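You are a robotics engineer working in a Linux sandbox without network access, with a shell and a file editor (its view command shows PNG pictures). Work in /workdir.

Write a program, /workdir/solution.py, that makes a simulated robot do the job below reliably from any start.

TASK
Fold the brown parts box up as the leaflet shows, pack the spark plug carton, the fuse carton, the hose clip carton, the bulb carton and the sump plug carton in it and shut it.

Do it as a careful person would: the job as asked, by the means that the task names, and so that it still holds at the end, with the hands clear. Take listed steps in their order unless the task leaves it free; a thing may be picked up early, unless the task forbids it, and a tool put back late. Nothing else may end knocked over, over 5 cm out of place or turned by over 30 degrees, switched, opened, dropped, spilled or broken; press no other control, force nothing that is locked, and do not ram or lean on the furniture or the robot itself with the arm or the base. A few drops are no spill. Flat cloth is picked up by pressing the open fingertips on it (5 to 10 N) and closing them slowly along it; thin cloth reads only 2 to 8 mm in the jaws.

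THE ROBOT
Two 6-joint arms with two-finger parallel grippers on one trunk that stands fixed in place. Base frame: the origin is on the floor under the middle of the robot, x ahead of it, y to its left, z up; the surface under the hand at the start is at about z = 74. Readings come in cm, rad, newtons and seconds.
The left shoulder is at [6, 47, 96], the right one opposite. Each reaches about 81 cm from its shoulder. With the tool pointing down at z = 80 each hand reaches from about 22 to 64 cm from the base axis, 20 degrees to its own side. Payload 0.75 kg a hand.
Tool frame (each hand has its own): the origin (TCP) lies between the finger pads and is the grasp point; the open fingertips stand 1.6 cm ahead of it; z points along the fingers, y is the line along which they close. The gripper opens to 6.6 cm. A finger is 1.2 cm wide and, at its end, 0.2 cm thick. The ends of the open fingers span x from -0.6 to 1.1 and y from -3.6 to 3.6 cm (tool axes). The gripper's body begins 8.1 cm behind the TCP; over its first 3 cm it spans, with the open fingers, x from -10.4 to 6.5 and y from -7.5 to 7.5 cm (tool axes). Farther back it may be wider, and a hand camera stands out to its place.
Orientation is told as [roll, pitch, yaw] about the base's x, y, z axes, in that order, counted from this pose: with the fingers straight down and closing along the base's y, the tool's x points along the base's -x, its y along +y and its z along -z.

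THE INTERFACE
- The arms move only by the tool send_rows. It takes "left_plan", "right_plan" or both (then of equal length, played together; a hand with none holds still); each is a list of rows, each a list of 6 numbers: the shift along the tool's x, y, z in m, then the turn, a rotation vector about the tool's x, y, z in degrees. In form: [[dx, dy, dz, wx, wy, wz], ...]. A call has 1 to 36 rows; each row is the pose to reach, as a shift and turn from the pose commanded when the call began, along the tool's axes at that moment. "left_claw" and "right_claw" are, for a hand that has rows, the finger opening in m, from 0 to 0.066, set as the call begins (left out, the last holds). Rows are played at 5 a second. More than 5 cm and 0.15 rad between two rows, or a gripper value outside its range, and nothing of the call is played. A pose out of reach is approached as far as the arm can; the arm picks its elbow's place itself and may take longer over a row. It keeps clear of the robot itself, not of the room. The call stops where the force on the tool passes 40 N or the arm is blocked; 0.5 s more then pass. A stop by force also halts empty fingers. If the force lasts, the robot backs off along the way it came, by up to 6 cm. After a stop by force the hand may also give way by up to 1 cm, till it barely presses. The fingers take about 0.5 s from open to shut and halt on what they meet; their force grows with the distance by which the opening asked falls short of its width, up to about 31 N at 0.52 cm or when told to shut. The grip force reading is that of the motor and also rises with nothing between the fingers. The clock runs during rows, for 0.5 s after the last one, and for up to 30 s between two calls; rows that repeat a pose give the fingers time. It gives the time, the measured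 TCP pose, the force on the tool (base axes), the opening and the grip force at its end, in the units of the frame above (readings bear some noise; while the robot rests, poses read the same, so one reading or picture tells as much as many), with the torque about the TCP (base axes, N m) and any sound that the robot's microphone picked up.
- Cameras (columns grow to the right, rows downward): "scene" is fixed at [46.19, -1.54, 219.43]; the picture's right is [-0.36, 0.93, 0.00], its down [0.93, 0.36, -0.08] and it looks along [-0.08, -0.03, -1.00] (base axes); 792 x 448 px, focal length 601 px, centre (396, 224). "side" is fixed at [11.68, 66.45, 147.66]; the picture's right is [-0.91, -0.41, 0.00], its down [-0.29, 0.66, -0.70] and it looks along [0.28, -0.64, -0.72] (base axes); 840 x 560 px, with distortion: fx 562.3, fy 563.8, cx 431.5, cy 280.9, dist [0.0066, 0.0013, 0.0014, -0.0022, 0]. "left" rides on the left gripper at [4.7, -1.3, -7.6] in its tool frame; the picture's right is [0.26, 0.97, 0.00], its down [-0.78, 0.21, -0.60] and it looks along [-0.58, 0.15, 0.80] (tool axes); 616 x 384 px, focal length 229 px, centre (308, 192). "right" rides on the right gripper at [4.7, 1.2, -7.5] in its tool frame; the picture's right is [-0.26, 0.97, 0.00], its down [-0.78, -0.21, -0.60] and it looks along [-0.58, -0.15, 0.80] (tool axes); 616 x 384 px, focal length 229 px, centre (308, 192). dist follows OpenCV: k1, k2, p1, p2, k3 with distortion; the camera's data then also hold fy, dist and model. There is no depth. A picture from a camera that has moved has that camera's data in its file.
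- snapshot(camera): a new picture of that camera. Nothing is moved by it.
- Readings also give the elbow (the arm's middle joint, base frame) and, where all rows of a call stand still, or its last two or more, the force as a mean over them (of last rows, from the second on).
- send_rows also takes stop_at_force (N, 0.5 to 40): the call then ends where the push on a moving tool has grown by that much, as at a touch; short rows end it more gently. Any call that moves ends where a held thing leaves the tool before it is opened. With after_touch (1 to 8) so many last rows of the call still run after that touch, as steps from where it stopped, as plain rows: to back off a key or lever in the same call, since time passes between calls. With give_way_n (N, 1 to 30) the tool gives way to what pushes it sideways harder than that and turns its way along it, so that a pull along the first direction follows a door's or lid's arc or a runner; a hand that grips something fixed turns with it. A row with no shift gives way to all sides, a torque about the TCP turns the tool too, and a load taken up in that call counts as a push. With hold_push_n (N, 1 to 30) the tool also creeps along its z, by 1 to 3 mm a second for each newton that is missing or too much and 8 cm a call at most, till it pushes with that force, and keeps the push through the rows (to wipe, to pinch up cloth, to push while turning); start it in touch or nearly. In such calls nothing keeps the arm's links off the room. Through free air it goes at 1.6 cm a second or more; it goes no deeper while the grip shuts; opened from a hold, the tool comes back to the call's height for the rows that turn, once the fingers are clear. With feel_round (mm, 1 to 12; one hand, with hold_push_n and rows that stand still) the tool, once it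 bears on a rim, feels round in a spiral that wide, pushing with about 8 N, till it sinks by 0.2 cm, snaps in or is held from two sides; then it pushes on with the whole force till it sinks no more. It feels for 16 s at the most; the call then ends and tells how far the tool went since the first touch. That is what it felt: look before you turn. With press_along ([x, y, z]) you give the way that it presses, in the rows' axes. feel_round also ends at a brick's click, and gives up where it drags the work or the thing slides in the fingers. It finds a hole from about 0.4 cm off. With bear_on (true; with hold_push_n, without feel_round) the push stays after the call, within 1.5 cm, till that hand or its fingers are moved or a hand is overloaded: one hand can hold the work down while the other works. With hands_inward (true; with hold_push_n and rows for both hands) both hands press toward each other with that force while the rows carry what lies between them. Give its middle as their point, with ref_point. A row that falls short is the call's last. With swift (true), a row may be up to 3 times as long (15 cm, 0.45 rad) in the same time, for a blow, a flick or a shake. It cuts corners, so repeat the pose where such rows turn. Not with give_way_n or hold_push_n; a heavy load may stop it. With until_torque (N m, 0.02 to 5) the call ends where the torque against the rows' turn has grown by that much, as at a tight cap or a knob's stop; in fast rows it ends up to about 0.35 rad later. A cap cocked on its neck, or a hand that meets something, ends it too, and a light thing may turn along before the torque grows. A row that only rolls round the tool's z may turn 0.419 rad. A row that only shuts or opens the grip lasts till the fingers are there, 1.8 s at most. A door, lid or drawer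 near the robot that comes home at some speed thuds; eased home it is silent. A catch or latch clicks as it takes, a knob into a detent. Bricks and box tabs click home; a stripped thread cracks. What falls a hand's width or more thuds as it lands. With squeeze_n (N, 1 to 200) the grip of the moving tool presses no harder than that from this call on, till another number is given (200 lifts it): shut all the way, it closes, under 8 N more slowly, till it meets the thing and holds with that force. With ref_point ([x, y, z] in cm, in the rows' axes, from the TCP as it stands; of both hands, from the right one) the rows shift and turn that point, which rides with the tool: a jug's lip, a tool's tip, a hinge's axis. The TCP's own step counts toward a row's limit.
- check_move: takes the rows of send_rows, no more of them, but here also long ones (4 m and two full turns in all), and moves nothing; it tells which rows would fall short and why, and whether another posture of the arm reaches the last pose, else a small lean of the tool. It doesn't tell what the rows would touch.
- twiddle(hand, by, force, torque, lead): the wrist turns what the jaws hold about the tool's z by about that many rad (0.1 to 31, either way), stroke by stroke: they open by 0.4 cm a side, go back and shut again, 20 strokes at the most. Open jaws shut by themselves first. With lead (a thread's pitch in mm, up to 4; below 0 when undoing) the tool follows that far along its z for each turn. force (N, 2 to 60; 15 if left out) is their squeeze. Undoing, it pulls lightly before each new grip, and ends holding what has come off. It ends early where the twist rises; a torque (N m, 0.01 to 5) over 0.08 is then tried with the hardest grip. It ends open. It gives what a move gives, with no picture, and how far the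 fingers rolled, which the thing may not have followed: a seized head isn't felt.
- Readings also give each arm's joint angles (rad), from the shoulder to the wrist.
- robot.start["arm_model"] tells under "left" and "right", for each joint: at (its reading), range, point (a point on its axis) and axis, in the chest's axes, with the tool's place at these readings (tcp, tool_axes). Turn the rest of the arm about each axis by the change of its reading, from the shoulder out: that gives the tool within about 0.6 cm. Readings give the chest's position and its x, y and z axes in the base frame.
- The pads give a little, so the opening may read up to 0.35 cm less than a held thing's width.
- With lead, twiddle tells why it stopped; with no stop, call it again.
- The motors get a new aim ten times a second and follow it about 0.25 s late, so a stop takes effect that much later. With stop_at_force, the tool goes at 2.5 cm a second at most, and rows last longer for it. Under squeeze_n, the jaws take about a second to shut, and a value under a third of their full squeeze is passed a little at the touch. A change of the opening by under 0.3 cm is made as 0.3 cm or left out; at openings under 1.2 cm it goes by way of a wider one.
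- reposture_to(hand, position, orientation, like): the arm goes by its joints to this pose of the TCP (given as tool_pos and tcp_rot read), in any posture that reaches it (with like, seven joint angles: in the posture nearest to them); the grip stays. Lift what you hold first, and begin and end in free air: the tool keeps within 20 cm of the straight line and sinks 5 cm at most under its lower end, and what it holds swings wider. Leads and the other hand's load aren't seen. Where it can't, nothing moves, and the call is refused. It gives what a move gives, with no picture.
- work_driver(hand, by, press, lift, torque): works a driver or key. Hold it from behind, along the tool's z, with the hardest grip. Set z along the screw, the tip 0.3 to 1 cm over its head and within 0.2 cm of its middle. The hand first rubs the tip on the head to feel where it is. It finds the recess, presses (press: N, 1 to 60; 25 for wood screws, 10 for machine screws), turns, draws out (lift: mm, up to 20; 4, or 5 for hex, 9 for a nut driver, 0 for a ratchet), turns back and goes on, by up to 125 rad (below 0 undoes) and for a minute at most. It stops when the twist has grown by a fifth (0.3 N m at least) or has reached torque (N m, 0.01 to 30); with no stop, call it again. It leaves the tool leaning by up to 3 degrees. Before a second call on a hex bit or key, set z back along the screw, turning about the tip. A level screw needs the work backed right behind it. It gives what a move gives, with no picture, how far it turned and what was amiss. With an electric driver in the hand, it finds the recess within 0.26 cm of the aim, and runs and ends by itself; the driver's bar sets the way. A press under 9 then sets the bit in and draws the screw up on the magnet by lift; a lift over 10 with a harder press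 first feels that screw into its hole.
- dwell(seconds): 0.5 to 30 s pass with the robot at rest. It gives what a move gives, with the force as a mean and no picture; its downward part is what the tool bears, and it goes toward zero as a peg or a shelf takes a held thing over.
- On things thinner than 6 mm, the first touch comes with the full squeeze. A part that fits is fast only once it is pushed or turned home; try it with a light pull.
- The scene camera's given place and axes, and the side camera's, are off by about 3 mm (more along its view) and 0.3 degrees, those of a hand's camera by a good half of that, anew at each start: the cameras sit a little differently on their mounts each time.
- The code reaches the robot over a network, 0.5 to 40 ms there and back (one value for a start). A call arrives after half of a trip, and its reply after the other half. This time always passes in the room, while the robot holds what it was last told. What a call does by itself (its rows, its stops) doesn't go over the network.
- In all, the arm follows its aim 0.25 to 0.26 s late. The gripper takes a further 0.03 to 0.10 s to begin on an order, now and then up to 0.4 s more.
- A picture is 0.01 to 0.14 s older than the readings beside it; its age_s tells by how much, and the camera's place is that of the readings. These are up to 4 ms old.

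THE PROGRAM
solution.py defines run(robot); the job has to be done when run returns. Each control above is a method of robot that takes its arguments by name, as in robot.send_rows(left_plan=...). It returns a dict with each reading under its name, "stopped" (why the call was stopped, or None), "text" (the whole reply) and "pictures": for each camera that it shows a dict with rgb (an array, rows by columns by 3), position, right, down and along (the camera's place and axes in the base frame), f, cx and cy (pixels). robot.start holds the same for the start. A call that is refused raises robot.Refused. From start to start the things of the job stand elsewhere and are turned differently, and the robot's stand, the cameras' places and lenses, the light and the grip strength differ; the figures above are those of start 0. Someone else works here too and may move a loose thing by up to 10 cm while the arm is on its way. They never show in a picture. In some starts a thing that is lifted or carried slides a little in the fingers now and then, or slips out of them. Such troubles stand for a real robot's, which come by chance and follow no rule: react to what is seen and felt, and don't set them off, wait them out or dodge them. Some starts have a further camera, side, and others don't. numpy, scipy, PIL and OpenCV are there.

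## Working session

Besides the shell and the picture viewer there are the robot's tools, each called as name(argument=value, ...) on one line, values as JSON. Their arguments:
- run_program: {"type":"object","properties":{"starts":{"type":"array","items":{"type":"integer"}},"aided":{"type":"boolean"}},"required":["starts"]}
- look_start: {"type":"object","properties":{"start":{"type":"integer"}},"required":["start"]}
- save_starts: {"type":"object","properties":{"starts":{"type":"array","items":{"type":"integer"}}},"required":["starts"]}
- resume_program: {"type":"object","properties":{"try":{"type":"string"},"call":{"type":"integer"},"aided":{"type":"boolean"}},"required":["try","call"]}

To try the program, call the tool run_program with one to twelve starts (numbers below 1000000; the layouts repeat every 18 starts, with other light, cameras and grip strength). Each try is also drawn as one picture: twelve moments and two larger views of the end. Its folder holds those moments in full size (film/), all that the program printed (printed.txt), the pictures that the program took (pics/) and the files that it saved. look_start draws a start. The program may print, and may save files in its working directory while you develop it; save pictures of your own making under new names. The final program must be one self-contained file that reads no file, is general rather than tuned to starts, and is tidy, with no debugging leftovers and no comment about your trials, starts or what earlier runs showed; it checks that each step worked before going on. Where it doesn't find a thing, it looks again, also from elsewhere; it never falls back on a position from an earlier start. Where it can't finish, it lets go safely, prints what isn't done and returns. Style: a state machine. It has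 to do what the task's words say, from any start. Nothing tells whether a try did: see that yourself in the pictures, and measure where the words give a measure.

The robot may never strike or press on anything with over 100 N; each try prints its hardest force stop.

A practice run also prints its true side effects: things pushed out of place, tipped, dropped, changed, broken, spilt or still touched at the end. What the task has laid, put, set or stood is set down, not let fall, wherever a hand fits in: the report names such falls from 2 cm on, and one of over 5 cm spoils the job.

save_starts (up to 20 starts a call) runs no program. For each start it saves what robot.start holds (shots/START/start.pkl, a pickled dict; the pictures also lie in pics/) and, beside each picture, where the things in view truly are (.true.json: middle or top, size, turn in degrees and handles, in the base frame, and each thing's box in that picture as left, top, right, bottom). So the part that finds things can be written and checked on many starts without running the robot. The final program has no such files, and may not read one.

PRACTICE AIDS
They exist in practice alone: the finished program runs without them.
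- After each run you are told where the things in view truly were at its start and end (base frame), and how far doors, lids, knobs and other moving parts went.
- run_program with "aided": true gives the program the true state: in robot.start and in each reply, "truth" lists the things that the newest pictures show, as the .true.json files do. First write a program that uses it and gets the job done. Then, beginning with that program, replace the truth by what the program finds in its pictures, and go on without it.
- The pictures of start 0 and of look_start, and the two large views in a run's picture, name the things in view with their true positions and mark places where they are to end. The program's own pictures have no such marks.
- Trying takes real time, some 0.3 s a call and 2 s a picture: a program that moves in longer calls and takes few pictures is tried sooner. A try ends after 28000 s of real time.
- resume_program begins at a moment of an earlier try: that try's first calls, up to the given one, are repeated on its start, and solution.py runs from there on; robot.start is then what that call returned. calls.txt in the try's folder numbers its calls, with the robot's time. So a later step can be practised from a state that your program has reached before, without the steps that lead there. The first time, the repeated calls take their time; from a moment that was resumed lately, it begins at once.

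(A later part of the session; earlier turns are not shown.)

```bash
cd /workdir; cat src/c_motion.py src/d_workplace.py
```

```text
# ---------------------------------------------------------------- the arms

OPEN = 6.6
FINGERTIP = vec(0.25, 0, 1.6)
FINGERTIP_CORNERS = np.array([(0.85, -OPEN / 2, 1.6), (0.85, OPEN / 2, 1.6)])
TOOL_DOWN = np.diag([-1.0, 1.0, -1.0])
LINKS = np.array([(0, 0, 0), (5.955, 0, 30), (0, 0, 30), (0, 0, 0), (0, 0, 0), (0, 0, 19.97)])
JOINT_RANGE = np.array([(-3.05, 3.05), (-1.81, 1.22), (0.04, 3.1), (-3.05, 3.05), (-1.83, 2.19), (-3.05, 3.05)])
STIFFNESS = vec(43, 265, 227, 30, 80, 20)  # N m / rad
SAG = vec(0, 0.00185, 0.0015, 0.01, 0.0035, 0)  # rad per N m of the arm's own weight
FRICTION = vec(0.0045, 0.002, 0.007, 0.003, 0.0025, 0.003)  # rad by which a joint trails its aim
FRICTION_GAIN = vec(0, 0.001, 0, 0, 0, 0)

Plan = namedtuple('Plan', 'arm rows claw push learn')


def gripper_points(gap):
    """Points on the gripper in its tool frame: rail, both cameras, wrist and fingers."""
    blocks = (((-1.5, 2), (-7.5, 7.5), (-10, -7.2)), ((2, 6.8), (-2.6, 2.6), (-10, -7.2)),
              ((-11.2, -6.5), (-2.2, 2.2), (-13.3, -9)), ((-3, 3), (-3, 3), (-22, -10)))
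    fingers = [(0.25 + across * min(0.6 + 0.32 * up, 2.7),
                side * (gap / 2 + 0.07 * up + outer * min(0.2 + 0.43 * up, 2.4)), 1.6 - up)
               for up in np.arange(0, 8.9, 0.55) for across in (-1, 0, 1) for side in (-1, 1) for outer in (0, 1)]
    return np.vstack([grid(*block, step=1.5) for block in blocks] + [fingers])


class Arm:
    """One arm: its kinematics, its calibration, and aims that make up for its soft joints."""

    def __init__(self, name, reply):
        self.name, self.side = name, 1 if name == 'left' else -1
        self.shoulder = vec(6, 47 * self.side, 96)
        self.joint_axes = np.array([-self.side * Z, Y, Y, -self.side * Z, Y, -self.side * Z])
        self.offset = np.zeros(6)  # true joint angles less the readings
        self.mount = np.zeros(6)  # shift and turn of the camera on the tool
        self.read(reply)
        self.restart()

    def read(self, reply):
        turn = Rotation.from_euler('xyz', reply[self.name + '_tcp_rot']).as_matrix()
        self.reading = Pose(vec(*reply[self.name + '_tool_pos']), turn @ TOOL_DOWN)
        self.q = np.delete(reply[self.name + '_joint angles'], 2)
        implied = self.inverse(self.reading)
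        if implied is not None and abs(implied - self.q).max() < 0.004:
            self.q = (self.q + implied) / 2
        self.force = vec(*reply[self.name + '_ft_force'])
        self.gap = reply[self.name + '_finger_gap']

    def restart(self):
        """Take the place where the arm stands as its aim, as the robot does after a stop."""
        self.wanted, self.goal = self.q, self.pose
        self.sent = self.q + self.lag(self.q, 0)
        self.bias, self.heading, self.push = np.zeros(6), np.zeros(6), np.zeros(3)

    def chain(self, q):
        """The tool's pose, and each joint's axis and a point on it."""
        p, R, axes, pivots = self.shoulder, np.eye(3), [], []
        for angle, axis, link in zip(q, self.joint_axes, LINKS):
            axes.append(R @ axis)
            pivots.append(p)
            R = R @ rot(axis * angle)
            p = p + R @ link
        return Pose(p, R), np.array(axes), np.array(pivots)

    def forward(self, q):
        return self.chain(q)[0]

    @property
    def pose(self):
        return self.forward(self.q + self.offset)

    def wrist(self, pose):
        return pose.p - pose.R @ LINKS[5] - self.shoulder

    def inverse(self, pose):
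        wrist, upper, lower = self.wrist(pose), np.linalg.norm(LINKS[1]), LINKS[2, 2]
        bend = (wrist @ wrist - upper ** 2 - lower ** 2) / (2 * upper * lower)
        if abs(bend) > 1:
            return None
        bend, crook = math.acos(bend), math.atan2(LINKS[1, 0], LINKS[1, 2])
        swing = math.atan2(wrist[1], wrist[0])
        tip = (math.atan2(math.hypot(*wrist[:2]), wrist[2]) - crook
               - math.atan2(lower * math.sin(bend), upper + lower * math.cos(bend)))
        M = (rot(Z * swing) @ rot(Y * (tip + bend + crook))).T @ pose.R
        return vec(swing, tip, bend + crook, math.atan2(M[1, 2], M[0, 2]), math.acos(np.clip(M[2, 2], -1, 1)),
                   math.atan2(M[2, 1], -M[2, 0])) * self.joint_axes.sum(1)

    def reaches(self, pose, margin=0.0):
        q = self.inverse(pose)
        return q is not None and (abs(q - self.offset - JOINT_RANGE.mean(1)) < np.ptp(JOINT_RANGE, 1) / 2 - margin).all()

    def solve(self, pose):
        """Joint readings at which the tool truly has a pose."""
        if not self.reaches(pose):
            raise Trouble(f'the {self.name} arm cannot reach {np.round(pose.p).tolist()}')
        return self.inverse(pose) - self.offset

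    def raised(self, pose, height):
        """A pose lifted by a height, and drawn toward the shoulder if it would be too far."""
        wrist = self.wrist(pose) + Z * height
        excess = max(0, math.hypot(*wrist[:2]) - math.sqrt(58 ** 2 - wrist[2] ** 2))
        return Pose(pose.p + Z * height - unit(wrist * [1, 1, 0]) * excess, pose.R)

    def lag(self, q, heading):
        """How far the joints stay behind their aims, by weight and by friction."""
        (p, R), axes, pivots = self.chain(q)
        load = np.zeros(6)
        for mass, centre, joints in ((1.2, pivots[2], 2), (0.9, pivots[3], 3), (0.9, p - R @ [1, 0, 12], 6)):
            load[:joints] += mass * 0.098 * np.cross(axes[:joints], centre - pivots[:joints])[:, 2]
        return SAG * load + heading * (FRICTION + FRICTION_GAIN * abs(load))

    def aim(self, q, push):
        """Joint aims that bring the arm to q and let its fingertips push with a force there."""
        self.heading = np.clip(self.heading + (q - self.wanted) / 0.002, -1, 1)
        self.wanted = q
        (p, R), axes, pivots = self.chain(q)
        torque = np.cross(axes, p + R @ FINGERTIP - pivots) @ push / 100
        return q + self.lag(q, self.heading) + self.bias + torque / STIFFNESS

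    def line(self, poses, step=1.0, turn=0.1, rest=0, claw=None, push=None, learn=False):
        """Plan straight moves through poses, so many cm and rad a row, then some rows of rest."""
        rows, a = [], self.goal
        for b in poses:
            count = math.ceil(max(1, np.linalg.norm(b.p - a.p) / step, turn_between(a.R, b.R) / turn))
            whole = rotvec(a.R.T @ b.R)
            for share in np.arange(1, count + 1) / count:
                rows.append(self.solve(Pose(a.p + (b.p - a.p) * share, a.R @ rot(whole * share))))
            a = b
        self.goal = a
        return Plan(self, rows + rows[-1:] * rest, claw, push, learn)

    def swing(self, pose, rest=0, claw=None):
        """Plan a move through free air in which all joints turn evenly."""
        way = self.solve(pose) - self.wanted
        poses = [self.forward(self.wanted + way * k / 8) for k in range(9)]
        count = math.ceil(8 * max(max(np.linalg.norm(a.p - b.p) / 3.5, turn_between(a.R, b.R) / 0.125, 0.1)
                                  for a, b in zip(poses, poses[1:])))
        self.goal, self.bias = pose, np.zeros(6)
        rows = [self.wanted + way * min(1, k / count) for k in range(1, count + rest + 1)]
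        return Plan(self, rows, claw, np.zeros(3), False)

    def camera(self, on_tool, q):
        """The camera's true pose, from its told pose in the tool frame and the joint readings."""
        p, R = self.forward(q + self.offset)
        return Pose(p + R @ (on_tool.p + self.mount[:3]), R @ rot(self.mount[3:]) @ on_tool.R)


class Rig:
    """Plays the arms' plans on the robot and takes its pictures."""

    def __init__(self, robot):
        self.robot = robot
        self.arms = [Arm(name, robot.start) for name in HANDS]
        self.scene_pose = None
        self.clicks = 0
        self.carrying = False

    def take(self, reply):
        for arm in self.arms:
            arm.read(reply)
        self.clicks += ''.join(re.findall(r'heard:.*', reply['text'])).count('click')
        return reply

    def dwell(self, seconds):
        self.take(self.robot.dwell(seconds=seconds))

    def reposture(self, arm, position):
        """Go to a place with the fingers down; afterwards the arm's aim is known exactly."""
        q = arm.inverse(Pose(position, TOOL_DOWN))
        self.take(self.robot.reposture_to(hand=arm.name, position=position.tolist(), orientation=[0, 0, 0],
                                          like=np.insert(q, 2, 0).tolist()))
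        arm.restart()
        arm.sent = q

    def play(self, *plans, **options):
        count = max(len(plan.rows) for plan in plans)
        before = {plan.arm: plan.arm.q for plan in plans}
        aims = []
        for arm, rows, _, push, _ in plans:
            change = 0 if push is None else push - arm.push
            aims.append([arm.sent] + [arm.aim(rows[min(k, len(rows) - 1)], arm.push + change * min(1, (k + 1) / min(count, 3)))
                                      for k in range(count)])
            arm.push = arm.push + change
        rows = self.subdivide(list(before), np.array(aims).swapaxes(0, 1))
        options.update({plan.arm.name + '_claw': plan.claw / 100 for plan in plans if plan.claw is not None})
        while rows:
            rows = rows[self.send(list(before), rows[:36], options):]
        for arm in (plan.arm for plan in plans if plan.learn):
            trailing = (abs(arm.q - before[arm]) > 0.004) & (abs(arm.heading) > 0.9)
            arm.bias += 0.8 * (arm.wanted - arm.q) * trailing

    @staticmethod
    def subdivide(arms, aims):
        """Rows of joint aims, with rows put in where a step is longer than the robot takes."""
        rows = []
        for a, b in zip(aims, aims[1:]):
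            for count in range(1, 40):
                between = [a + (b - a) * k / count for k in range(count + 1)]
                poses = [[arm.forward(row[k]) for row in between] for k, arm in enumerate(arms)]
                if all(np.linalg.norm(m.p - n.p) < 4.5 and turn_between(m.R, n.R) < 0.14
                       for each in poses for m, n in zip(each, each[1:])):
                    break
            rows += between[1:]
        return rows

    def send(self, arms, rows, options):
        """Send rows of joint aims as one call; tell how many of them are done with."""
        plans = {}
        for k, arm in enumerate(arms):
            p, R = arm.forward(arm.sent)
            plans[arm.name + '_plan'] = [[*(R.T @ (pose.p - p) / 100).tolist(), *np.degrees(rotvec(R.T @ pose.R)).tolist()]
                                         for pose in (arm.forward(row[k]) for row in rows)]
        reply = self.take(self.robot.send_rows(**plans, **options))
        for k, arm in enumerate(arms):
            arm.sent = rows[-1][k]
        if not reply['stopped']:
            return len(rows)
        lost_hold = 'left the tool' in reply['text']
        if self.carrying or not lost_hold:
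            for arm in self.arms:
                arm.restart()
            raise Trouble(reply['stopped'])
        aims = np.array([arm.sent for arm in self.arms])
        for arm in self.arms:
            arm.sent = arm.q + arm.lag(arm.q, 0)
        done = int(re.search(r'in row (\d+)', reply['text'])[1])
        aims[[self.arms.index(arm) for arm in arms]] = rows[min(done, len(rows)) - 1]
        self.send(self.arms, self.subdivide(self.arms, np.array([[arm.sent for arm in self.arms], aims]))[:36], {})
        return done

    def settle(self, arm, tolerance):
        """Shift the aims until the arm's readings meet its goal."""
        for _ in range(3):
            if np.linalg.norm(arm.pose.p - arm.goal.p) < tolerance:
                return
            short = arm.wanted - arm.q
            behind = short * arm.heading > 0
            beyond = ~behind & (abs(short) > 0.0012)
            arm.bias += short * (behind + 0.7 * beyond)
            arm.heading = np.where(beyond, np.sign(short), arm.heading)
            self.play(Plan(arm, [arm.wanted] * 2, None, None, False))

    def hand_picture(self, arm):
        picture = Picture(self.robot.snapshot(camera=arm.name)['pictures'][arm.name])
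        (p, R), (eye, axes) = arm.reading, picture.pose
        picture.on_tool = Pose(R.T @ (eye - p), R.T @ axes)
        picture.pose = arm.camera(picture.on_tool, arm.q)
        picture.slack = (0.5, 1.2) if np.linalg.norm(arm.push) > 3 else (0.15, 0.4)
        return picture

    def scene_picture(self):
        return Picture(self.robot.snapshot(camera='scene')['pictures']['scene'], self.scene_pose, (0.03, 0.03))

    def calibrate(self, sightings):
        """Fit joint offsets and camera mounts to each arm's sightings of the blank.

        Gives the shift and the turn about the origin's vertical by which the blank was misplaced.
        """
        def errors(values):
            shift, turn = vec(*values[24:26], 0), rot(Z * values[26])
            parts = [values / np.concatenate([np.repeat([0.03, 0.2, 0.004], [6, 3, 3])] * 2 + [[0.7, 0.7, 0.007]])]
            for arm, own, (views, tips) in zip(self.arms, values[:24].reshape(2, 12), sightings):
                arm.offset, arm.mount = own[:6], own[6:]
                for q, picture in views:
                    p, R = arm.camera(picture.on_tool, q)
                    parts += [(p - turn @ picture.pose.p - shift) / 0.08, rotvec(R @ (turn @ picture.pose.R).T) / 0.004]
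                lens = copy.copy(picture)
                lens.pose = Pose(picture.on_tool.p + own[6:9], rot(own[9:]) @ picture.on_tool.R)
                parts.append((lens.project(FINGERTIP_CORNERS) - tips).ravel() / 0.8)
            return np.concatenate(parts)

        values = least_squares(errors, np.zeros(27), loss='soft_l1', f_scale=2, x_scale='jac').x
        if np.median(abs(errors(values))) > 1.5:
            raise Trouble('the hand cameras disagree about the blank')
        for arm in self.arms:
            arm.goal = arm.forward(arm.wanted + arm.offset)
        return vec(*values[24:26], 0), values[26]


# ---------------------------------------------------------------- moving about the bench

NO_PUSH = np.zeros(3)
PLATFORM_EDGE, PLATFORM_TOP = 18.0, 83.3  # the robot's own deck overhangs the bench
FOLDING_PLACE, PACKING_PLACE = (40.3, 4.0), (35.5, 2.5)  # y counts toward the front arm's side
ROOM_FOR_BLANK = (((-17.5, 17.5), (-15.5, 27)), ((-12, 12), (-21, 33.5)))
ROOM_FOR_HANDS = (((-18, 18), (-22, 0)), ((-5, 15), (-33, 0)), ((-8, 13), (0, 42)))
# Offset from the blank's middle, lean away from the arm, lean across, and roll, for the left hand.
CALIBRATION_VIEWS = (((-3, 10, 15), 0.3, 0, 0), ((2, 8, 10), 0.5, 0.4, 70), ((-6, 6, 10), 0, -0.4, -70),
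                     ((-3, 2, 10), 0.6, -0.3, -20), ((-2, 6, 9), 0.7, -0.6, 60), ((-4, 14, 11), 0, 0.3, 30))


class Workplace(Rig):
    """Knows where things are, and moves the hands in the box frame.

    The front arm is the one on the front wall's side, the rear arm the one on the lid's.
    """

    def __init__(self, robot):
        super().__init__(robot)
        self.box = self.bench = self.leaflet = None
        self.cartons = [Carton(name) for name in CARTONS]
        self.packed = []

    @property
    def front(self):
        return self.arms[self.box.mirror < 0]

    @property
    def rear(self):
        return self.arms[self.box.mirror > 0]

    def tool(self, point, fingers, x=X, finger=None, gap=OPEN, depth=1.6):
        """The pose that brings to a point the middle between the fingers, or the finger on one side."""
        axes = self.box.axes
        R = frame(axes @ fingers, axes @ x)
        y = 0 if finger is None else gap / 2 * np.sign(R[:, 1] @ axes @ finger)
        return Pose(self.box.world(point) - R @ [FINGERTIP[0], y, depth], R)

    def plan(self, arm, poses, push=None, **how):
        return arm.line(poses, push=None if push is None else self.box.axes @ push, **how)

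    def go(self, arm, poses, push=None, **how):
        self.play(self.plan(arm, poses, push, **how))

    def swing(self, arm, pose, **how):
        self.play(arm.swing(pose, **how))

    def rise(self, arm, height, **how):
        self.go(arm, [arm.raised(arm.goal, height)], step=2.5, **how)

    def draw_back(self, arm, distance, **how):
        self.go(arm, [Pose(arm.goal.p - arm.goal.R[:, 2] * distance, arm.goal.R)], step=2.5, **how)

    def relax(self, arm):
        self.go(arm, [arm.goal], NO_PUSH, rest=2)

    def reach(self, arm, pose, above, claw, tolerance=0.15):
        """Come down on a pose from above and settle there."""
        self.swing(arm, arm.raised(pose, above), claw=claw)
        self.go(arm, [pose], step=2, rest=1, learn=True)
        self.settle(arm, tolerance)

    def pinch(self, arm, what):
        self.go(arm, [arm.goal], claw=0, rest=4)
        if not 0.08 < arm.gap < 0.6:
            raise Trouble(f'the fingers missed the {what}')

    def hold_down(self, arm, y, tilt=30):
        """Press on the middle line of the box with closed fingers, so that it stays put."""
        fingers = lean(tilt, -Y if arm is self.front else Y)
        self.reach(arm, self.tool((0, y, 1.5), fingers), 8, 0, 0.3)
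        self.go(arm, [self.tool((0, y, 0.4), fingers)], step=0.3, rest=1)
        self.go(arm, [arm.goal], -22 * Z, rest=2)

    def let_go(self, arm, height=9):
        self.relax(arm)
        self.rise(arm, height)

    def stow(self, *arms):
        """Take hands out over the bench's ends, where they hide nothing."""
        for arm in arms:
            if arm.goal.p[2] < TABLE + 22:
                self.rise(arm, TABLE + 22 - arm.goal.p[2])
        self.play(*(arm.swing(Pose(vec(20, 66 * arm.side, 104), TOOL_DOWN), claw=OPEN) for arm in arms))

    # ---- seeing

    def overviews(self):
        """Pictures of the bench: from the fixed cameras, then from the hands, which must be stowed."""
        yield self.scene_picture()
        if 'side' in self.robot.start['pictures']:
            yield Picture(self.robot.snapshot(camera='side')['pictures']['side'])
        for arm in self.arms:
            for x, y in ((32, 40), (50, 36), (38, 14)):
                pose = Pose(vec(x, y * arm.side, TABLE), frame(lean(20, arm.side * Y), -X))
                self.swing(arm, arm.raised(pose, 24), claw=OPEN, rest=2)
                yield self.hand_picture(arm)
            self.stow(arm)

    def find_blank(self):
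        self.bench, self.leaflet = bench_maps(self.scene_picture())
        for picture in self.overviews():
            box = Box(vec(*FOLDING_PLACE, TABLE), math.pi)
            if box.search(picture, np.radians(np.arange(0, 360, 3))):
                self.box = Box(box.centre, box.yaw)
                if self.box.fit([picture], shift=(2, 4)) > 0.5:
                    return
        raise Trouble('the blank is not to be seen')

    def sight_blank(self, arm):
        """Locate the hand's camera against the blank from several poses, and its fingertips."""
        views, pictures = [], []
        for offset, away, across, roll in CALIBRATION_VIEWS:
            point = self.box.centre + vec(*offset) * [1, arm.side, 1]
            out = unit((point - arm.shoulder) * [1, 1, 0])
            axes = frame(-Z + out * away + np.cross(Z, out) * across * arm.side,
                         rot(Z * math.radians(roll * arm.side)) @ -out)
            self.swing(arm, arm.raised(Pose(point, axes), 0), claw=OPEN, rest=2)
            picture = self.hand_picture(arm)
            pictures.append(picture)
            expected = picture.project(arm.pose.p + FINGERTIP_CORNERS @ arm.pose.R.T)
            picture.slack = (2, 8)
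            if self.box.fit([picture], shift=(1e-3, 1e-3), reaches=(40, 30, 20, 12, 8, 5, 4, 3, 3)) > 0.45:
                views.append((arm.q, picture))
        self.stow(arm)
        if len(views) < 4:
            raise Trouble(f'the {arm.name} camera does not find the blank')
        return views, fingertip_pixels(pictures, expected)

    def calibrate_on_blank(self):
        shift, turn = self.calibrate([self.sight_blank(arm) for arm in self.arms])
        self.box.centre, self.box.yaw = rot(Z * turn) @ self.box.centre + shift, self.box.yaw + turn
        scene = self.scene_picture()
        scene.slack = (0.35, 0.3)
        if self.box.fit([scene], shift=(1e-3, 1e-3), reaches=(8, 6, 4, 3, 3)) < 0.5:
            raise Trouble('the blank has been moved')
        self.scene_pose = scene.pose

    def find_cartons(self):
        """Locate every carton that is not packed yet; the hands must be stowed."""
        missing = [carton for carton in self.cartons if carton not in self.packed]
        for picture in self.overviews():
            missing = [carton for carton in missing if not carton.search(picture, self.bench)]
            if not missing:
                return self.stow_all()
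        raise Trouble(f'the {missing[0].name} carton is not to be seen')

    def stow_all(self, but=None):
        out = [arm for arm in self.arms if arm is not but and abs(arm.goal.p[1]) < 62]
        if out:
            self.stow(*out)

    def look(self, ranges=None, viewer=None):
        """Update the box's pose, and the angles of the hinges named with the range each may be in.

        If an angle stays in doubt, the viewer, a free hand, looks again from higher up.
        """
        ranges, pictures = ranges or {}, []
        for again in (False, True):
            if again:
                self.rise(viewer, 7, claw=OPEN, rest=1)
            pictures += [self.hand_picture(arm) for arm in self.arms if abs(arm.goal.p[1]) < 45]
            pictures.append(self.scene_picture())
            if self.box.fit(pictures, ignore=ranges) < 0.3:
                self.find_box_again(pictures, ranges)
            lead = min([self.box.scan(pictures, hinge, *span) for hinge, span in ranges.items()], default=99)
            self.box.fit(pictures, loose=ranges, reaches=(5, 4, 3))
            if lead > 5 or viewer is None:
                break
        return self.box.angle

    def find_box_again(self, pictures, ranges):
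        for picture in pictures[::-1]:
            box = copy.deepcopy(self.box)
            if (box.search(picture, box.yaw + np.radians(np.arange(-45, 46, 3)))
                    and box.fit(pictures, ignore=ranges, shift=(2, 5)) > 0.3):
                self.box = box
                return
        raise Trouble('the box is not to be seen')

    # ---- shifting the box

    def placed(self, place, share=1.0):
        """A copy of the box that has come a share of the way to a place, square to the robot."""
        box = copy.deepcopy(self.box)
        box.centre = box.centre + share * (vec(place[0], place[1] * box.mirror, TABLE) - box.centre)
        box.yaw += share * wrap(math.pi * (box.mirror > 0) - box.yaw)
        return box

    def is_at(self, place):
        goal = self.placed(place)
        miss = abs(goal.centre - self.box.centre)
        return miss[0] < 0.9 and miss[1] < 2 and abs(goal.yaw - self.box.yaw) < 0.05

    def drag_box(self, place):
        """Press a fingertip of each hand on the card and slide it to a place."""
        boxes = [self.placed(place, share) for share in np.linspace(0, 1, 13)]
        paths = {}
        for arm, point in ((self.front, (0, -1.5, 0.4)), (self.rear, (0, 18, 0.4))):
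            points = [box.world(point) for box in boxes]
            out = unit((points[0] - arm.shoulder) * [1, 1, 0])
            far = max(np.linalg.norm((each - arm.shoulder)[:2]) for each in points)
            R = frame(lean(np.interp(far, (62, 69), (22, 42)), -out), -X)
            paths[arm] = [Pose(each - R @ FINGERTIP, R) for each in points]
        self.play(*(arm.swing(arm.raised(path[0], 10), claw=0) for arm, path in paths.items()))
        self.look()
        if np.linalg.norm(self.box.centre - boxes[0].centre) > 1.5:
            return
        self.play(*(arm.line([arm.raised(path[0], 1)], step=2, rest=1, learn=True) for arm, path in paths.items()))
        self.play(*(arm.line(path[:1], step=0.3, rest=2, push=-8 * Z) for arm, path in paths.items()))
        self.play(*(arm.line(path[1:], step=2, rest=1, push=2 * unit(path[-1].p - path[-2].p) - 8 * Z)
                    for arm, path in paths.items()))
        self.box = boxes[-1]
        self.play(*(arm.line([arm.goal], rest=2, push=NO_PUSH) for arm in paths))
        self.play(*(arm.line([arm.raised(arm.goal, 11)], step=2.5) for arm in paths))
        self.look()

    def room_needed(self, place):
        """Map of where the blank slides on its way to a place, and where the hands come low there."""
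        needed = np.zeros(MAP_POINTS.shape[:2], bool)
        for share in np.linspace(0, 1, 9):
            local = self.placed(place, share).local(MAP_POINTS)
            for (x0, x1), (y0, y1) in ROOM_FOR_BLANK + ROOM_FOR_HANDS * int(share):
                needed |= (local[..., 0] > x0) & (local[..., 0] < x1) & (local[..., 1] > y0) & (local[..., 1] < y1)
        return needed
```

```bash
cd /workdir; cat src/e_cartons.py src/g_job.py
```

```text
# ---------------------------------------------------------------- handling the cartons

# Each carton's middle on the floor of the box, and the way its length lies. The rim of the floor
# stays free for the lid's wings and flap.
SLOTS = {'spark plug': (-3.9, -2.7, X), 'fuse': (4.8, -2.55, X), 'hose clip': (-5.0, 2.5, Y),
         'bulb': (-0.15, 2.6, Y), 'sump plug': (5.0, 2.6, Y)}
HALF_TURN = np.diag([-1.0, -1.0, 1.0])
Transfer = namedtuple('Transfer', 'cost arm grip gap source target')


def combine(outer, inner):
    return Pose(outer.p + outer.R @ inner.p, outer.R @ inner.R)


def inverted(pose):
    return Pose(-pose.R.T @ pose.p, pose.R.T)


class CartonHandling(Workplace):
    """Picks cartons up and sets them down, on the bench or in the box."""

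    def obstacles(self, carton):
        others = [each.points() for each in self.cartons if each is not carton]
        return cKDTree(np.vstack([self.box.surface()] + others))

    def crowding(self, arm, pose, gap, obstacles):
        """By how much the gripper comes too near to anything, at a pose and on the way down to it."""
        poses = [arm.raised(pose, height) for height in (3, 7)] + [pose]
        if not all(arm.reaches(each, 0.06) for each in poses):
            return math.inf
        shape = np.tile(gripper_points(gap), (len(poses), 1))
        points = np.vstack([each.p + gripper_points(gap) @ each.R.T for each in poses])
        (x, _, z), up = points.T, FINGERTIP[2] - shape[:, 2]
        on_leaflet = self.leaflet[map_index(points + X * (1.5 - 0.8 * (z - TABLE))[:, None])]
        distance = np.min([obstacles.query(points, distance_upper_bound=2)[0],
                           np.hypot((x - PLATFORM_EDGE).clip(0), (z - PLATFORM_TOP).clip(0)) - 0.3,
                           np.linalg.norm((points - arm.shoulder)[:, :2], axis=1) - 11,
                           np.where(up > 2, z - TABLE - 0.6, 2), np.where(on_leaflet, -1, 2)], 0)
        return np.max(0.35 + 0.07 * up.clip(0, 10) - distance)

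    def plan_transfer(self, carton, target, snug=0.1):
        """The best way to hold a carton so that it can be taken up and set down at a target."""
        obstacles, width, best = self.obstacles(carton), carton.size[1], Transfer(math.inf, *[None] * 5)

        def options(arm, pose, grip, gaps, limit):
            for each in (pose, Pose(pose.p, pose.R @ HALF_TURN)):
                tool = combine(each, grip)
                for gap in gaps:
                    crowding = self.crowding(arm, tool, gap, obstacles)
                    if crowding < limit:
                        strain = 0.15 * abs(arm.solve(tool)[5]) + max(0, np.linalg.norm(arm.wrist(tool)) - 56) / 3
                        yield 4 * max(crowding, 0) + strain + gaps[0] - gap, gap, each

        for pitch in (0, 15, -15, 30, -30):
            R = rot(Y * math.radians(pitch)) @ TOOL_DOWN
            grip = Pose(Z * (carton.size[2] / 2 - 0.75) + R @ (0.8 * Z - FINGERTIP), R)
            for arm in self.arms:
                picks = list(options(arm, carton.pose, grip, (min(width + 2.2, OPEN), width + 1.2), 0.1))
                places = picks and list(options(arm, target, grip, (width + 0.5,), snug))
                if places:
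                    pick, place = (min(each, key=lambda option: option[0]) for each in (picks, places))
                    cost = abs(pitch) / 25 + pick[0] + place[0]
                    if cost < best.cost:
                        best = Transfer(cost, arm, grip, pick[1], pick[2], place[2])
        return best if best.arm else None

    def travel(self, arm, pose, above, claw=None):
        """Go to some height above a pose, over whatever part of the box stands in between."""
        card, start = self.box.surface(), arm.goal
        way = np.linspace(start.p[:2], pose.p[:2], 20)
        beneath = card[cKDTree(way).query(card[:, :2])[0] < 8, 2]
        level = beneath.max(initial=TABLE + 2.5) + 4.5
        if start.p[2] < level:
            self.rise(arm, level - start.p[2])
        self.swing(arm, arm.raised(pose, max(above, level - pose.p[2])), claw=claw)
        self.go(arm, [arm.raised(pose, above)], step=2, rest=2, learn=True)

    def spot(self, arm, carton):
        """Locate a carton with a hand's camera near where it should be; tell how far off it was."""
        picture, expected = self.hand_picture(arm), carton.pose.p
        pose, match = carton.fit(picture, carton.pose, 1.5, 20)
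        if match > 0.55:
            carton.pose = pose
        elif not (carton.search(picture, self.bench & around(expected, 13))
                  or carton.search(self.scene_picture(), self.bench)):
            raise Trouble(f'the {carton.name} carton is not where it was')
        return np.linalg.norm(carton.pose.p - expected)

    def transfer(self, carton, plan):
        """Carry a carton as planned. False if it turns out to lie elsewhere, and is left alone."""
        arm, width = plan.arm, carton.size[1]
        self.stow_all(but=arm)
        carton.pose = plan.source
        self.travel(arm, combine(carton.pose, plan.grip), 7, plan.gap)
        if self.spot(arm, carton) > 1.2 or turn_between(carton.pose.R, plan.source.R) > 0.35:
            return False
        pick = combine(carton.pose, plan.grip)
        self.go(arm, [arm.raised(pick, 2.6)], step=2, rest=1, learn=True)
        self.settle(arm, 0.15)
        self.go(arm, [pick], step=0.7, rest=1)
        self.go(arm, [pick], claw=0, rest=4)
        if abs(arm.gap - width + 0.15) > 0.45:
            self.rise(arm, 7, claw=plan.gap)
            return False
        held = combine(inverted(arm.pose), carton.pose)
        self.carrying = True
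        self.travel(arm, combine(plan.target, plan.grip), 7)
        if arm.gap < width - 0.7:
            raise Trouble(f'the {carton.name} carton slipped out')
        self.set_down(carton, plan, held)
        return True

    def set_down(self, carton, plan, held):
        """Lower a held carton onto its target, allowing for how it now sits in the fingers."""
        arm, R = plan.arm, plan.target.R @ plan.grip.R
        held.p[1] = 0
        seen, match = carton.fit(self.hand_picture(arm), combine(arm.pose, held), 1.5, 15, arm.pose.R[:, 1])
        if match > 0.3:
            held = combine(inverted(arm.pose), seen)
        place = Pose(plan.target.p - R @ held.p - 0.05 * Z, R)
        self.go(arm, [arm.raised(place, 2.8)], step=1.5, rest=1, learn=True)
        self.settle(arm, 0.12)
        self.go(arm, [place], step=0.5, rest=2)
        self.carrying = False
        self.go(arm, [place], claw=carton.size[1] + 0.6, rest=3)
        self.go(arm, [arm.raised(place, 2.5)], step=0.8)
        self.rise(arm, 6, rest=1)
        carton.pose = plan.target
        self.spot(arm, carton)

    def free_spots(self, carton, keep_free):
        """Poses on the bench with room for a carton and for fingers round it, nearest first."""
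        taken = keep_free | ~self.bench | (MAP_X < PLATFORM_EDGE + 5)[:, None]
        for other in self.cartons:
            if other is not carton:
                taken |= around(other.pose.p, other.size[0] / 2 + 2)
        room = cv2.distanceTransform((~taken).astype(np.uint8), cv2.DIST_L2, 5) * MAP_CELL
        spots = MAP_POINTS[::4, ::4][room[::4, ::4] > carton.size[0] / 2 + 1]
        stretch = np.min([np.linalg.norm((spots - arm.shoulder)[:, :2], axis=1) for arm in self.arms], 0)
        spots = spots[stretch < 52]
        return spots[np.argsort(np.linalg.norm(spots - carton.pose.p, axis=1))] + Z * carton.size[2] / 2

    def set_aside(self, carton, keep_free):
        """Move a carton to a free spot, or slide it toward one if the fingers can't get round it."""
        spots = self.free_spots(carton, keep_free)
        if not len(spots):
            raise Trouble(f'there is no room for the {carton.name} carton')
        for spot in spots[:9:2]:
            for axes in (carton.pose.R, np.eye(3)):
                plan = self.plan_transfer(carton, Pose(spot, axes))
                if plan:
                    return self.transfer(carton, plan)
        return self.slide(carton)

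    def slide(self, carton):
        """Press a fingertip on a carton and draw it some way into the open."""
        arm = min(self.arms, key=lambda each: np.linalg.norm(each.shoulder - carton.pose.p))
        obstacles, top = self.obstacles(carton), carton.pose.p + Z * carton.size[2] / 2
        ways = [rot(Z * bearing) @ X for bearing in np.radians(np.arange(0, 360, 30))]

        def openness(shift):
            there = Pose(carton.pose.p + shift, carton.pose.R)
            points = carton.points(there)
            if not self.bench[map_index(points)].all():
                return -math.inf
            return min(obstacles.query(carton.points(Pose(carton.pose.p + shift / 3, there.R)))[0].min() * 3,
                       obstacles.query(points)[0].min(), points[:, 0].min() - PLATFORM_EDGE - 3,
                       (66 - np.linalg.norm((there.p - arm.shoulder)[:2])) / 2)

        shift = max((8 * way for way in ways), key=openness)
        for tilt in (10, 25, 40, 50):
            for toward, side in ((way, side) for way in ways for side in (1, -1)):
                R = frame(lean(tilt, toward), side * np.cross(Z, toward))
                press, end = (Pose(point - R @ FINGERTIP, R) for point in (top, top + shift))
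                if max(self.crowding(arm, pose, 0, obstacles) for pose in (press, end)) < 0.1:
                    return self.draw_along(arm, carton, press, shift)
        raise Trouble(f'the {carton.name} carton is out of reach')

    def draw_along(self, arm, carton, press, shift):
        self.stow_all(but=arm)
        self.travel(arm, press, 7, 0)
        before = carton.pose.p
        if self.spot(arm, carton) < 1.2:
            press = Pose(press.p + carton.pose.p - before, press.R)
            self.reach(arm, arm.raised(press, 1), 2, 0)
            self.go(arm, [press], step=0.3)
            self.play(arm.line([press], rest=2, push=-5 * Z))
            self.play(arm.line([Pose(press.p + shift, press.R)], step=0.7, rest=1, push=unit(shift) - 5 * Z))
            self.let_go(arm, 7)
            carton.pose = Pose(carton.pose.p + shift, carton.pose.R)
            self.spot(arm, carton)

    def clear_room(self, place):
        """Set aside the cartons that are in the way of the box at a place, or on its way there."""
        needed = self.room_needed(place)
        keep_free = needed | self.room_needed(PACKING_PLACE)
        for _ in range(3 * len(self.cartons)):
            in_the_way = [carton for carton in self.cartons
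                          if carton not in self.packed and needed[map_index(carton.points())].any()]
            if not in_the_way:
                return
            self.set_aside(in_the_way[0], keep_free)
        raise Trouble('cartons are still in the way')

    def bring_box_to(self, place):
        for _ in range(4):
            self.clear_room(place)
            if self.is_at(place):
                return
            self.drag_box(place)
        raise Trouble('the box does not slide to its place')

    def lies_inside(self, carton):
        local = self.box.local(carton.points())
        return abs(local[:, 0]).max() < 9.2 and -5.2 < local[:, 1].min() and local[:, 1].max() < 6.9

    def pack_carton(self, carton):
        x, y, along = SLOTS[carton.name]
        for _ in range(5):
            slot = Pose(self.box.world((x, y, CARD + carton.size[2] / 2)), frame(Z, self.box.axes @ along))
            plan = self.plan_transfer(carton, slot, snug=0.7)
            if plan is None:
                self.set_aside(carton, self.room_needed(PACKING_PLACE))
            elif self.transfer(carton, plan):
                self.look()
                if self.lies_inside(carton):
                    return self.packed.append(carton)
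        raise Trouble(f'the {carton.name} carton does not go into the box')


# ---------------------------------------------------------------- the job

class State(Enum):
    SURVEY = 'find the blank and calibrate the arms'
    SIDES = 'fold the sides up'
    FRONT_EARS = 'turn the front ears in'
    FRONT_WALL = 'roll the front wall over the ears'
    BACK_EARS = 'turn the back ears in'
    LID_PANELS = "fold the lid's wings and flap"
    BACK_WALL = 'raise the back wall'
    PACK = 'pack the cartons'
    SHUT = 'shut the lid'
    DONE = 'take the hands away'


class Job(Folding):
    """The state machine: each state does its step, checks it and names the next state."""

    TRIES = 3

    def run(self, state=State.SURVEY):
        failures = Counter()
        while state is not State.DONE:
            try:
                if failures[state] and state is not State.SURVEY:
                    self.take_stock()
                state = getattr(self, state.name.lower())()
            except (Trouble, self.robot.Refused) as trouble:
                print(f'Could not {state.value}: {trouble}')
                failures[state] += 1
                self.come_clear()
                if failures[state] >= self.TRIES:
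                    steps = list(State)
                    print('Not done:', '; '.join(step.value for step in steps[steps.index(state):-1]))
                    return
        print('The box is folded, packed and shut.')

    def come_clear(self):
        """Ease off, let go of the card, and take both hands away."""
        self.carrying = False
        for arm in self.arms:
            try:
                self.go(arm, [arm.goal], NO_PUSH, claw=min(arm.gap + 1, OPEN), rest=3)
                if arm.goal.p[2] < TABLE + 20:
                    self.draw_back(arm, 6)
                self.stow(arm)
            except (Trouble, self.robot.Refused) as trouble:
                print(f'Could not clear the {arm.name} hand: {trouble}')

    def take_stock(self):
        self.look()
        self.find_cartons()

    def overbend(self, hinge, crease, top, low, aim):
        """Crease a hinge until it rests at no less than an angle, farther over each time."""
        for _ in range(3):
            if self.box.angle[hinge] >= low:
                return
            crease(top)
            top = min(top + max(0, aim - self.box.angle[hinge]) / 0.6, top + 15, 168)
        if self.box.angle[hinge] < low - 6:
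            raise Trouble(f'the {hinge} springs back to {self.box.angle[hinge]:.0f} degrees')

    def survey(self):
        for arm in self.arms:
            self.reposture(arm, vec(20, 66 * arm.side, 104))
        self.scene_pose = None
        self.find_blank()
        self.calibrate_on_blank()
        self.find_cartons()
        return State.SIDES

    def sides(self):
        self.bring_box_to(FOLDING_PLACE)
        self.hold_down(self.rear, 2.5)
        for side in (1, -1):
            self.swing(self.front, self.tool((0, -18, 10), lean(25, -Y)))
            if self.box.angle[sided('side', side)] < 50:
                self.raise_side(side)
            self.overbend(sided('side', side), partial(self.crease_side, side), 150, 84, 92)
        self.let_go(self.rear)
        return State.FRONT_EARS

    def front_ears(self):
        self.hold_down(self.rear, 15)
        for side in (-1, 1):
            self.overbend(sided('front ear', side), partial(self.turn_front_ear, side), 151, 79, 88)
        self.swing(self.front, self.tool((0, -19, 11), lean(12, -Y)), claw=4.6)
        self.let_go(self.rear)
        return State.FRONT_WALL

    def front_wall(self):
        self.hold_down(self.rear, 2.5)
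        self.raise_front()
        self.clicks = 0
        self.roll_front()
        self.latch_front()
        if self.clicks < 2:
            raise Trouble('the tabs do not click home')
        self.box.angle.update(zip(FRONT_CHAIN, (90, 90, 90)))
        return State.BACK_EARS

    def back_ears(self):
        if not self.front.push.any():
            self.reach(self.front, self.on_wall_top(-6, 7), 4, 0, 0.4)
            self.press_wall_top(22)
        self.look()
        for side in (1, -1):
            self.overbend(sided('back ear', side), partial(self.sweep_back_ear, side), 156, 86, 95)
        self.swing(self.rear, self.tool((0, 26, 13), lean(20, Y)))
        self.let_go(self.front, 5)
        return State.LID_PANELS

    def lid_panels(self):
        self.look()
        self.bring_box_to(FOLDING_PLACE)
        self.hold_down(self.front, 16, 38)
        wings = [(sided('wing', side), Edge(vec(side * 9.69, 19.8, 0), side * X, 4.51, -Y, 6.4, 7, 10), 28, 10, 150, 87, 95)
                 for side in (1, -1)]
        flap = ('flap', Edge(vec(0, 26.49, 0), Y, 4.51, X, 6.4, 7, 9), 0, 30, 124, 68, 76)
        for hinge, edge, aside, last_tilt, top, low, aim in wings + [flap]:
            self.swing(self.rear, self.tool((0, 27, 10), lean(20, Y), edge.x))
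            if self.box.angle[hinge] < 20:
                edge = self.start_panel(self.rear, edge, [hinge], 42, 0.35)
            crease = partial(self.crease_lid_panel, hinge, edge, aside=aside, last_tilt=last_tilt)
            self.overbend(hinge, crease, top, low, aim)
        self.let_go(self.front)
        return State.BACK_WALL

    def back_wall(self):
        self.bring_box_to(PACKING_PLACE)
        self.hold_down(self.front, 0, 22)
        self.lift_lid()
        self.raise_back()
        self.let_go(self.front, 12)
        self.box.angle['back'] = 45
        if self.look({'back': (0, 90)}, self.front)['back'] < 25:
            raise Trouble('the back wall stays down')
        return State.PACK

    def pack(self):
        for carton in self.cartons:
            if carton not in self.packed:
                self.pack_carton(carton)
        return State.SHUT

    def shut(self):
        self.close_lid()
        self.stow(*self.arms)
        return State.DONE


def run(robot):
    Job(robot).run()
```

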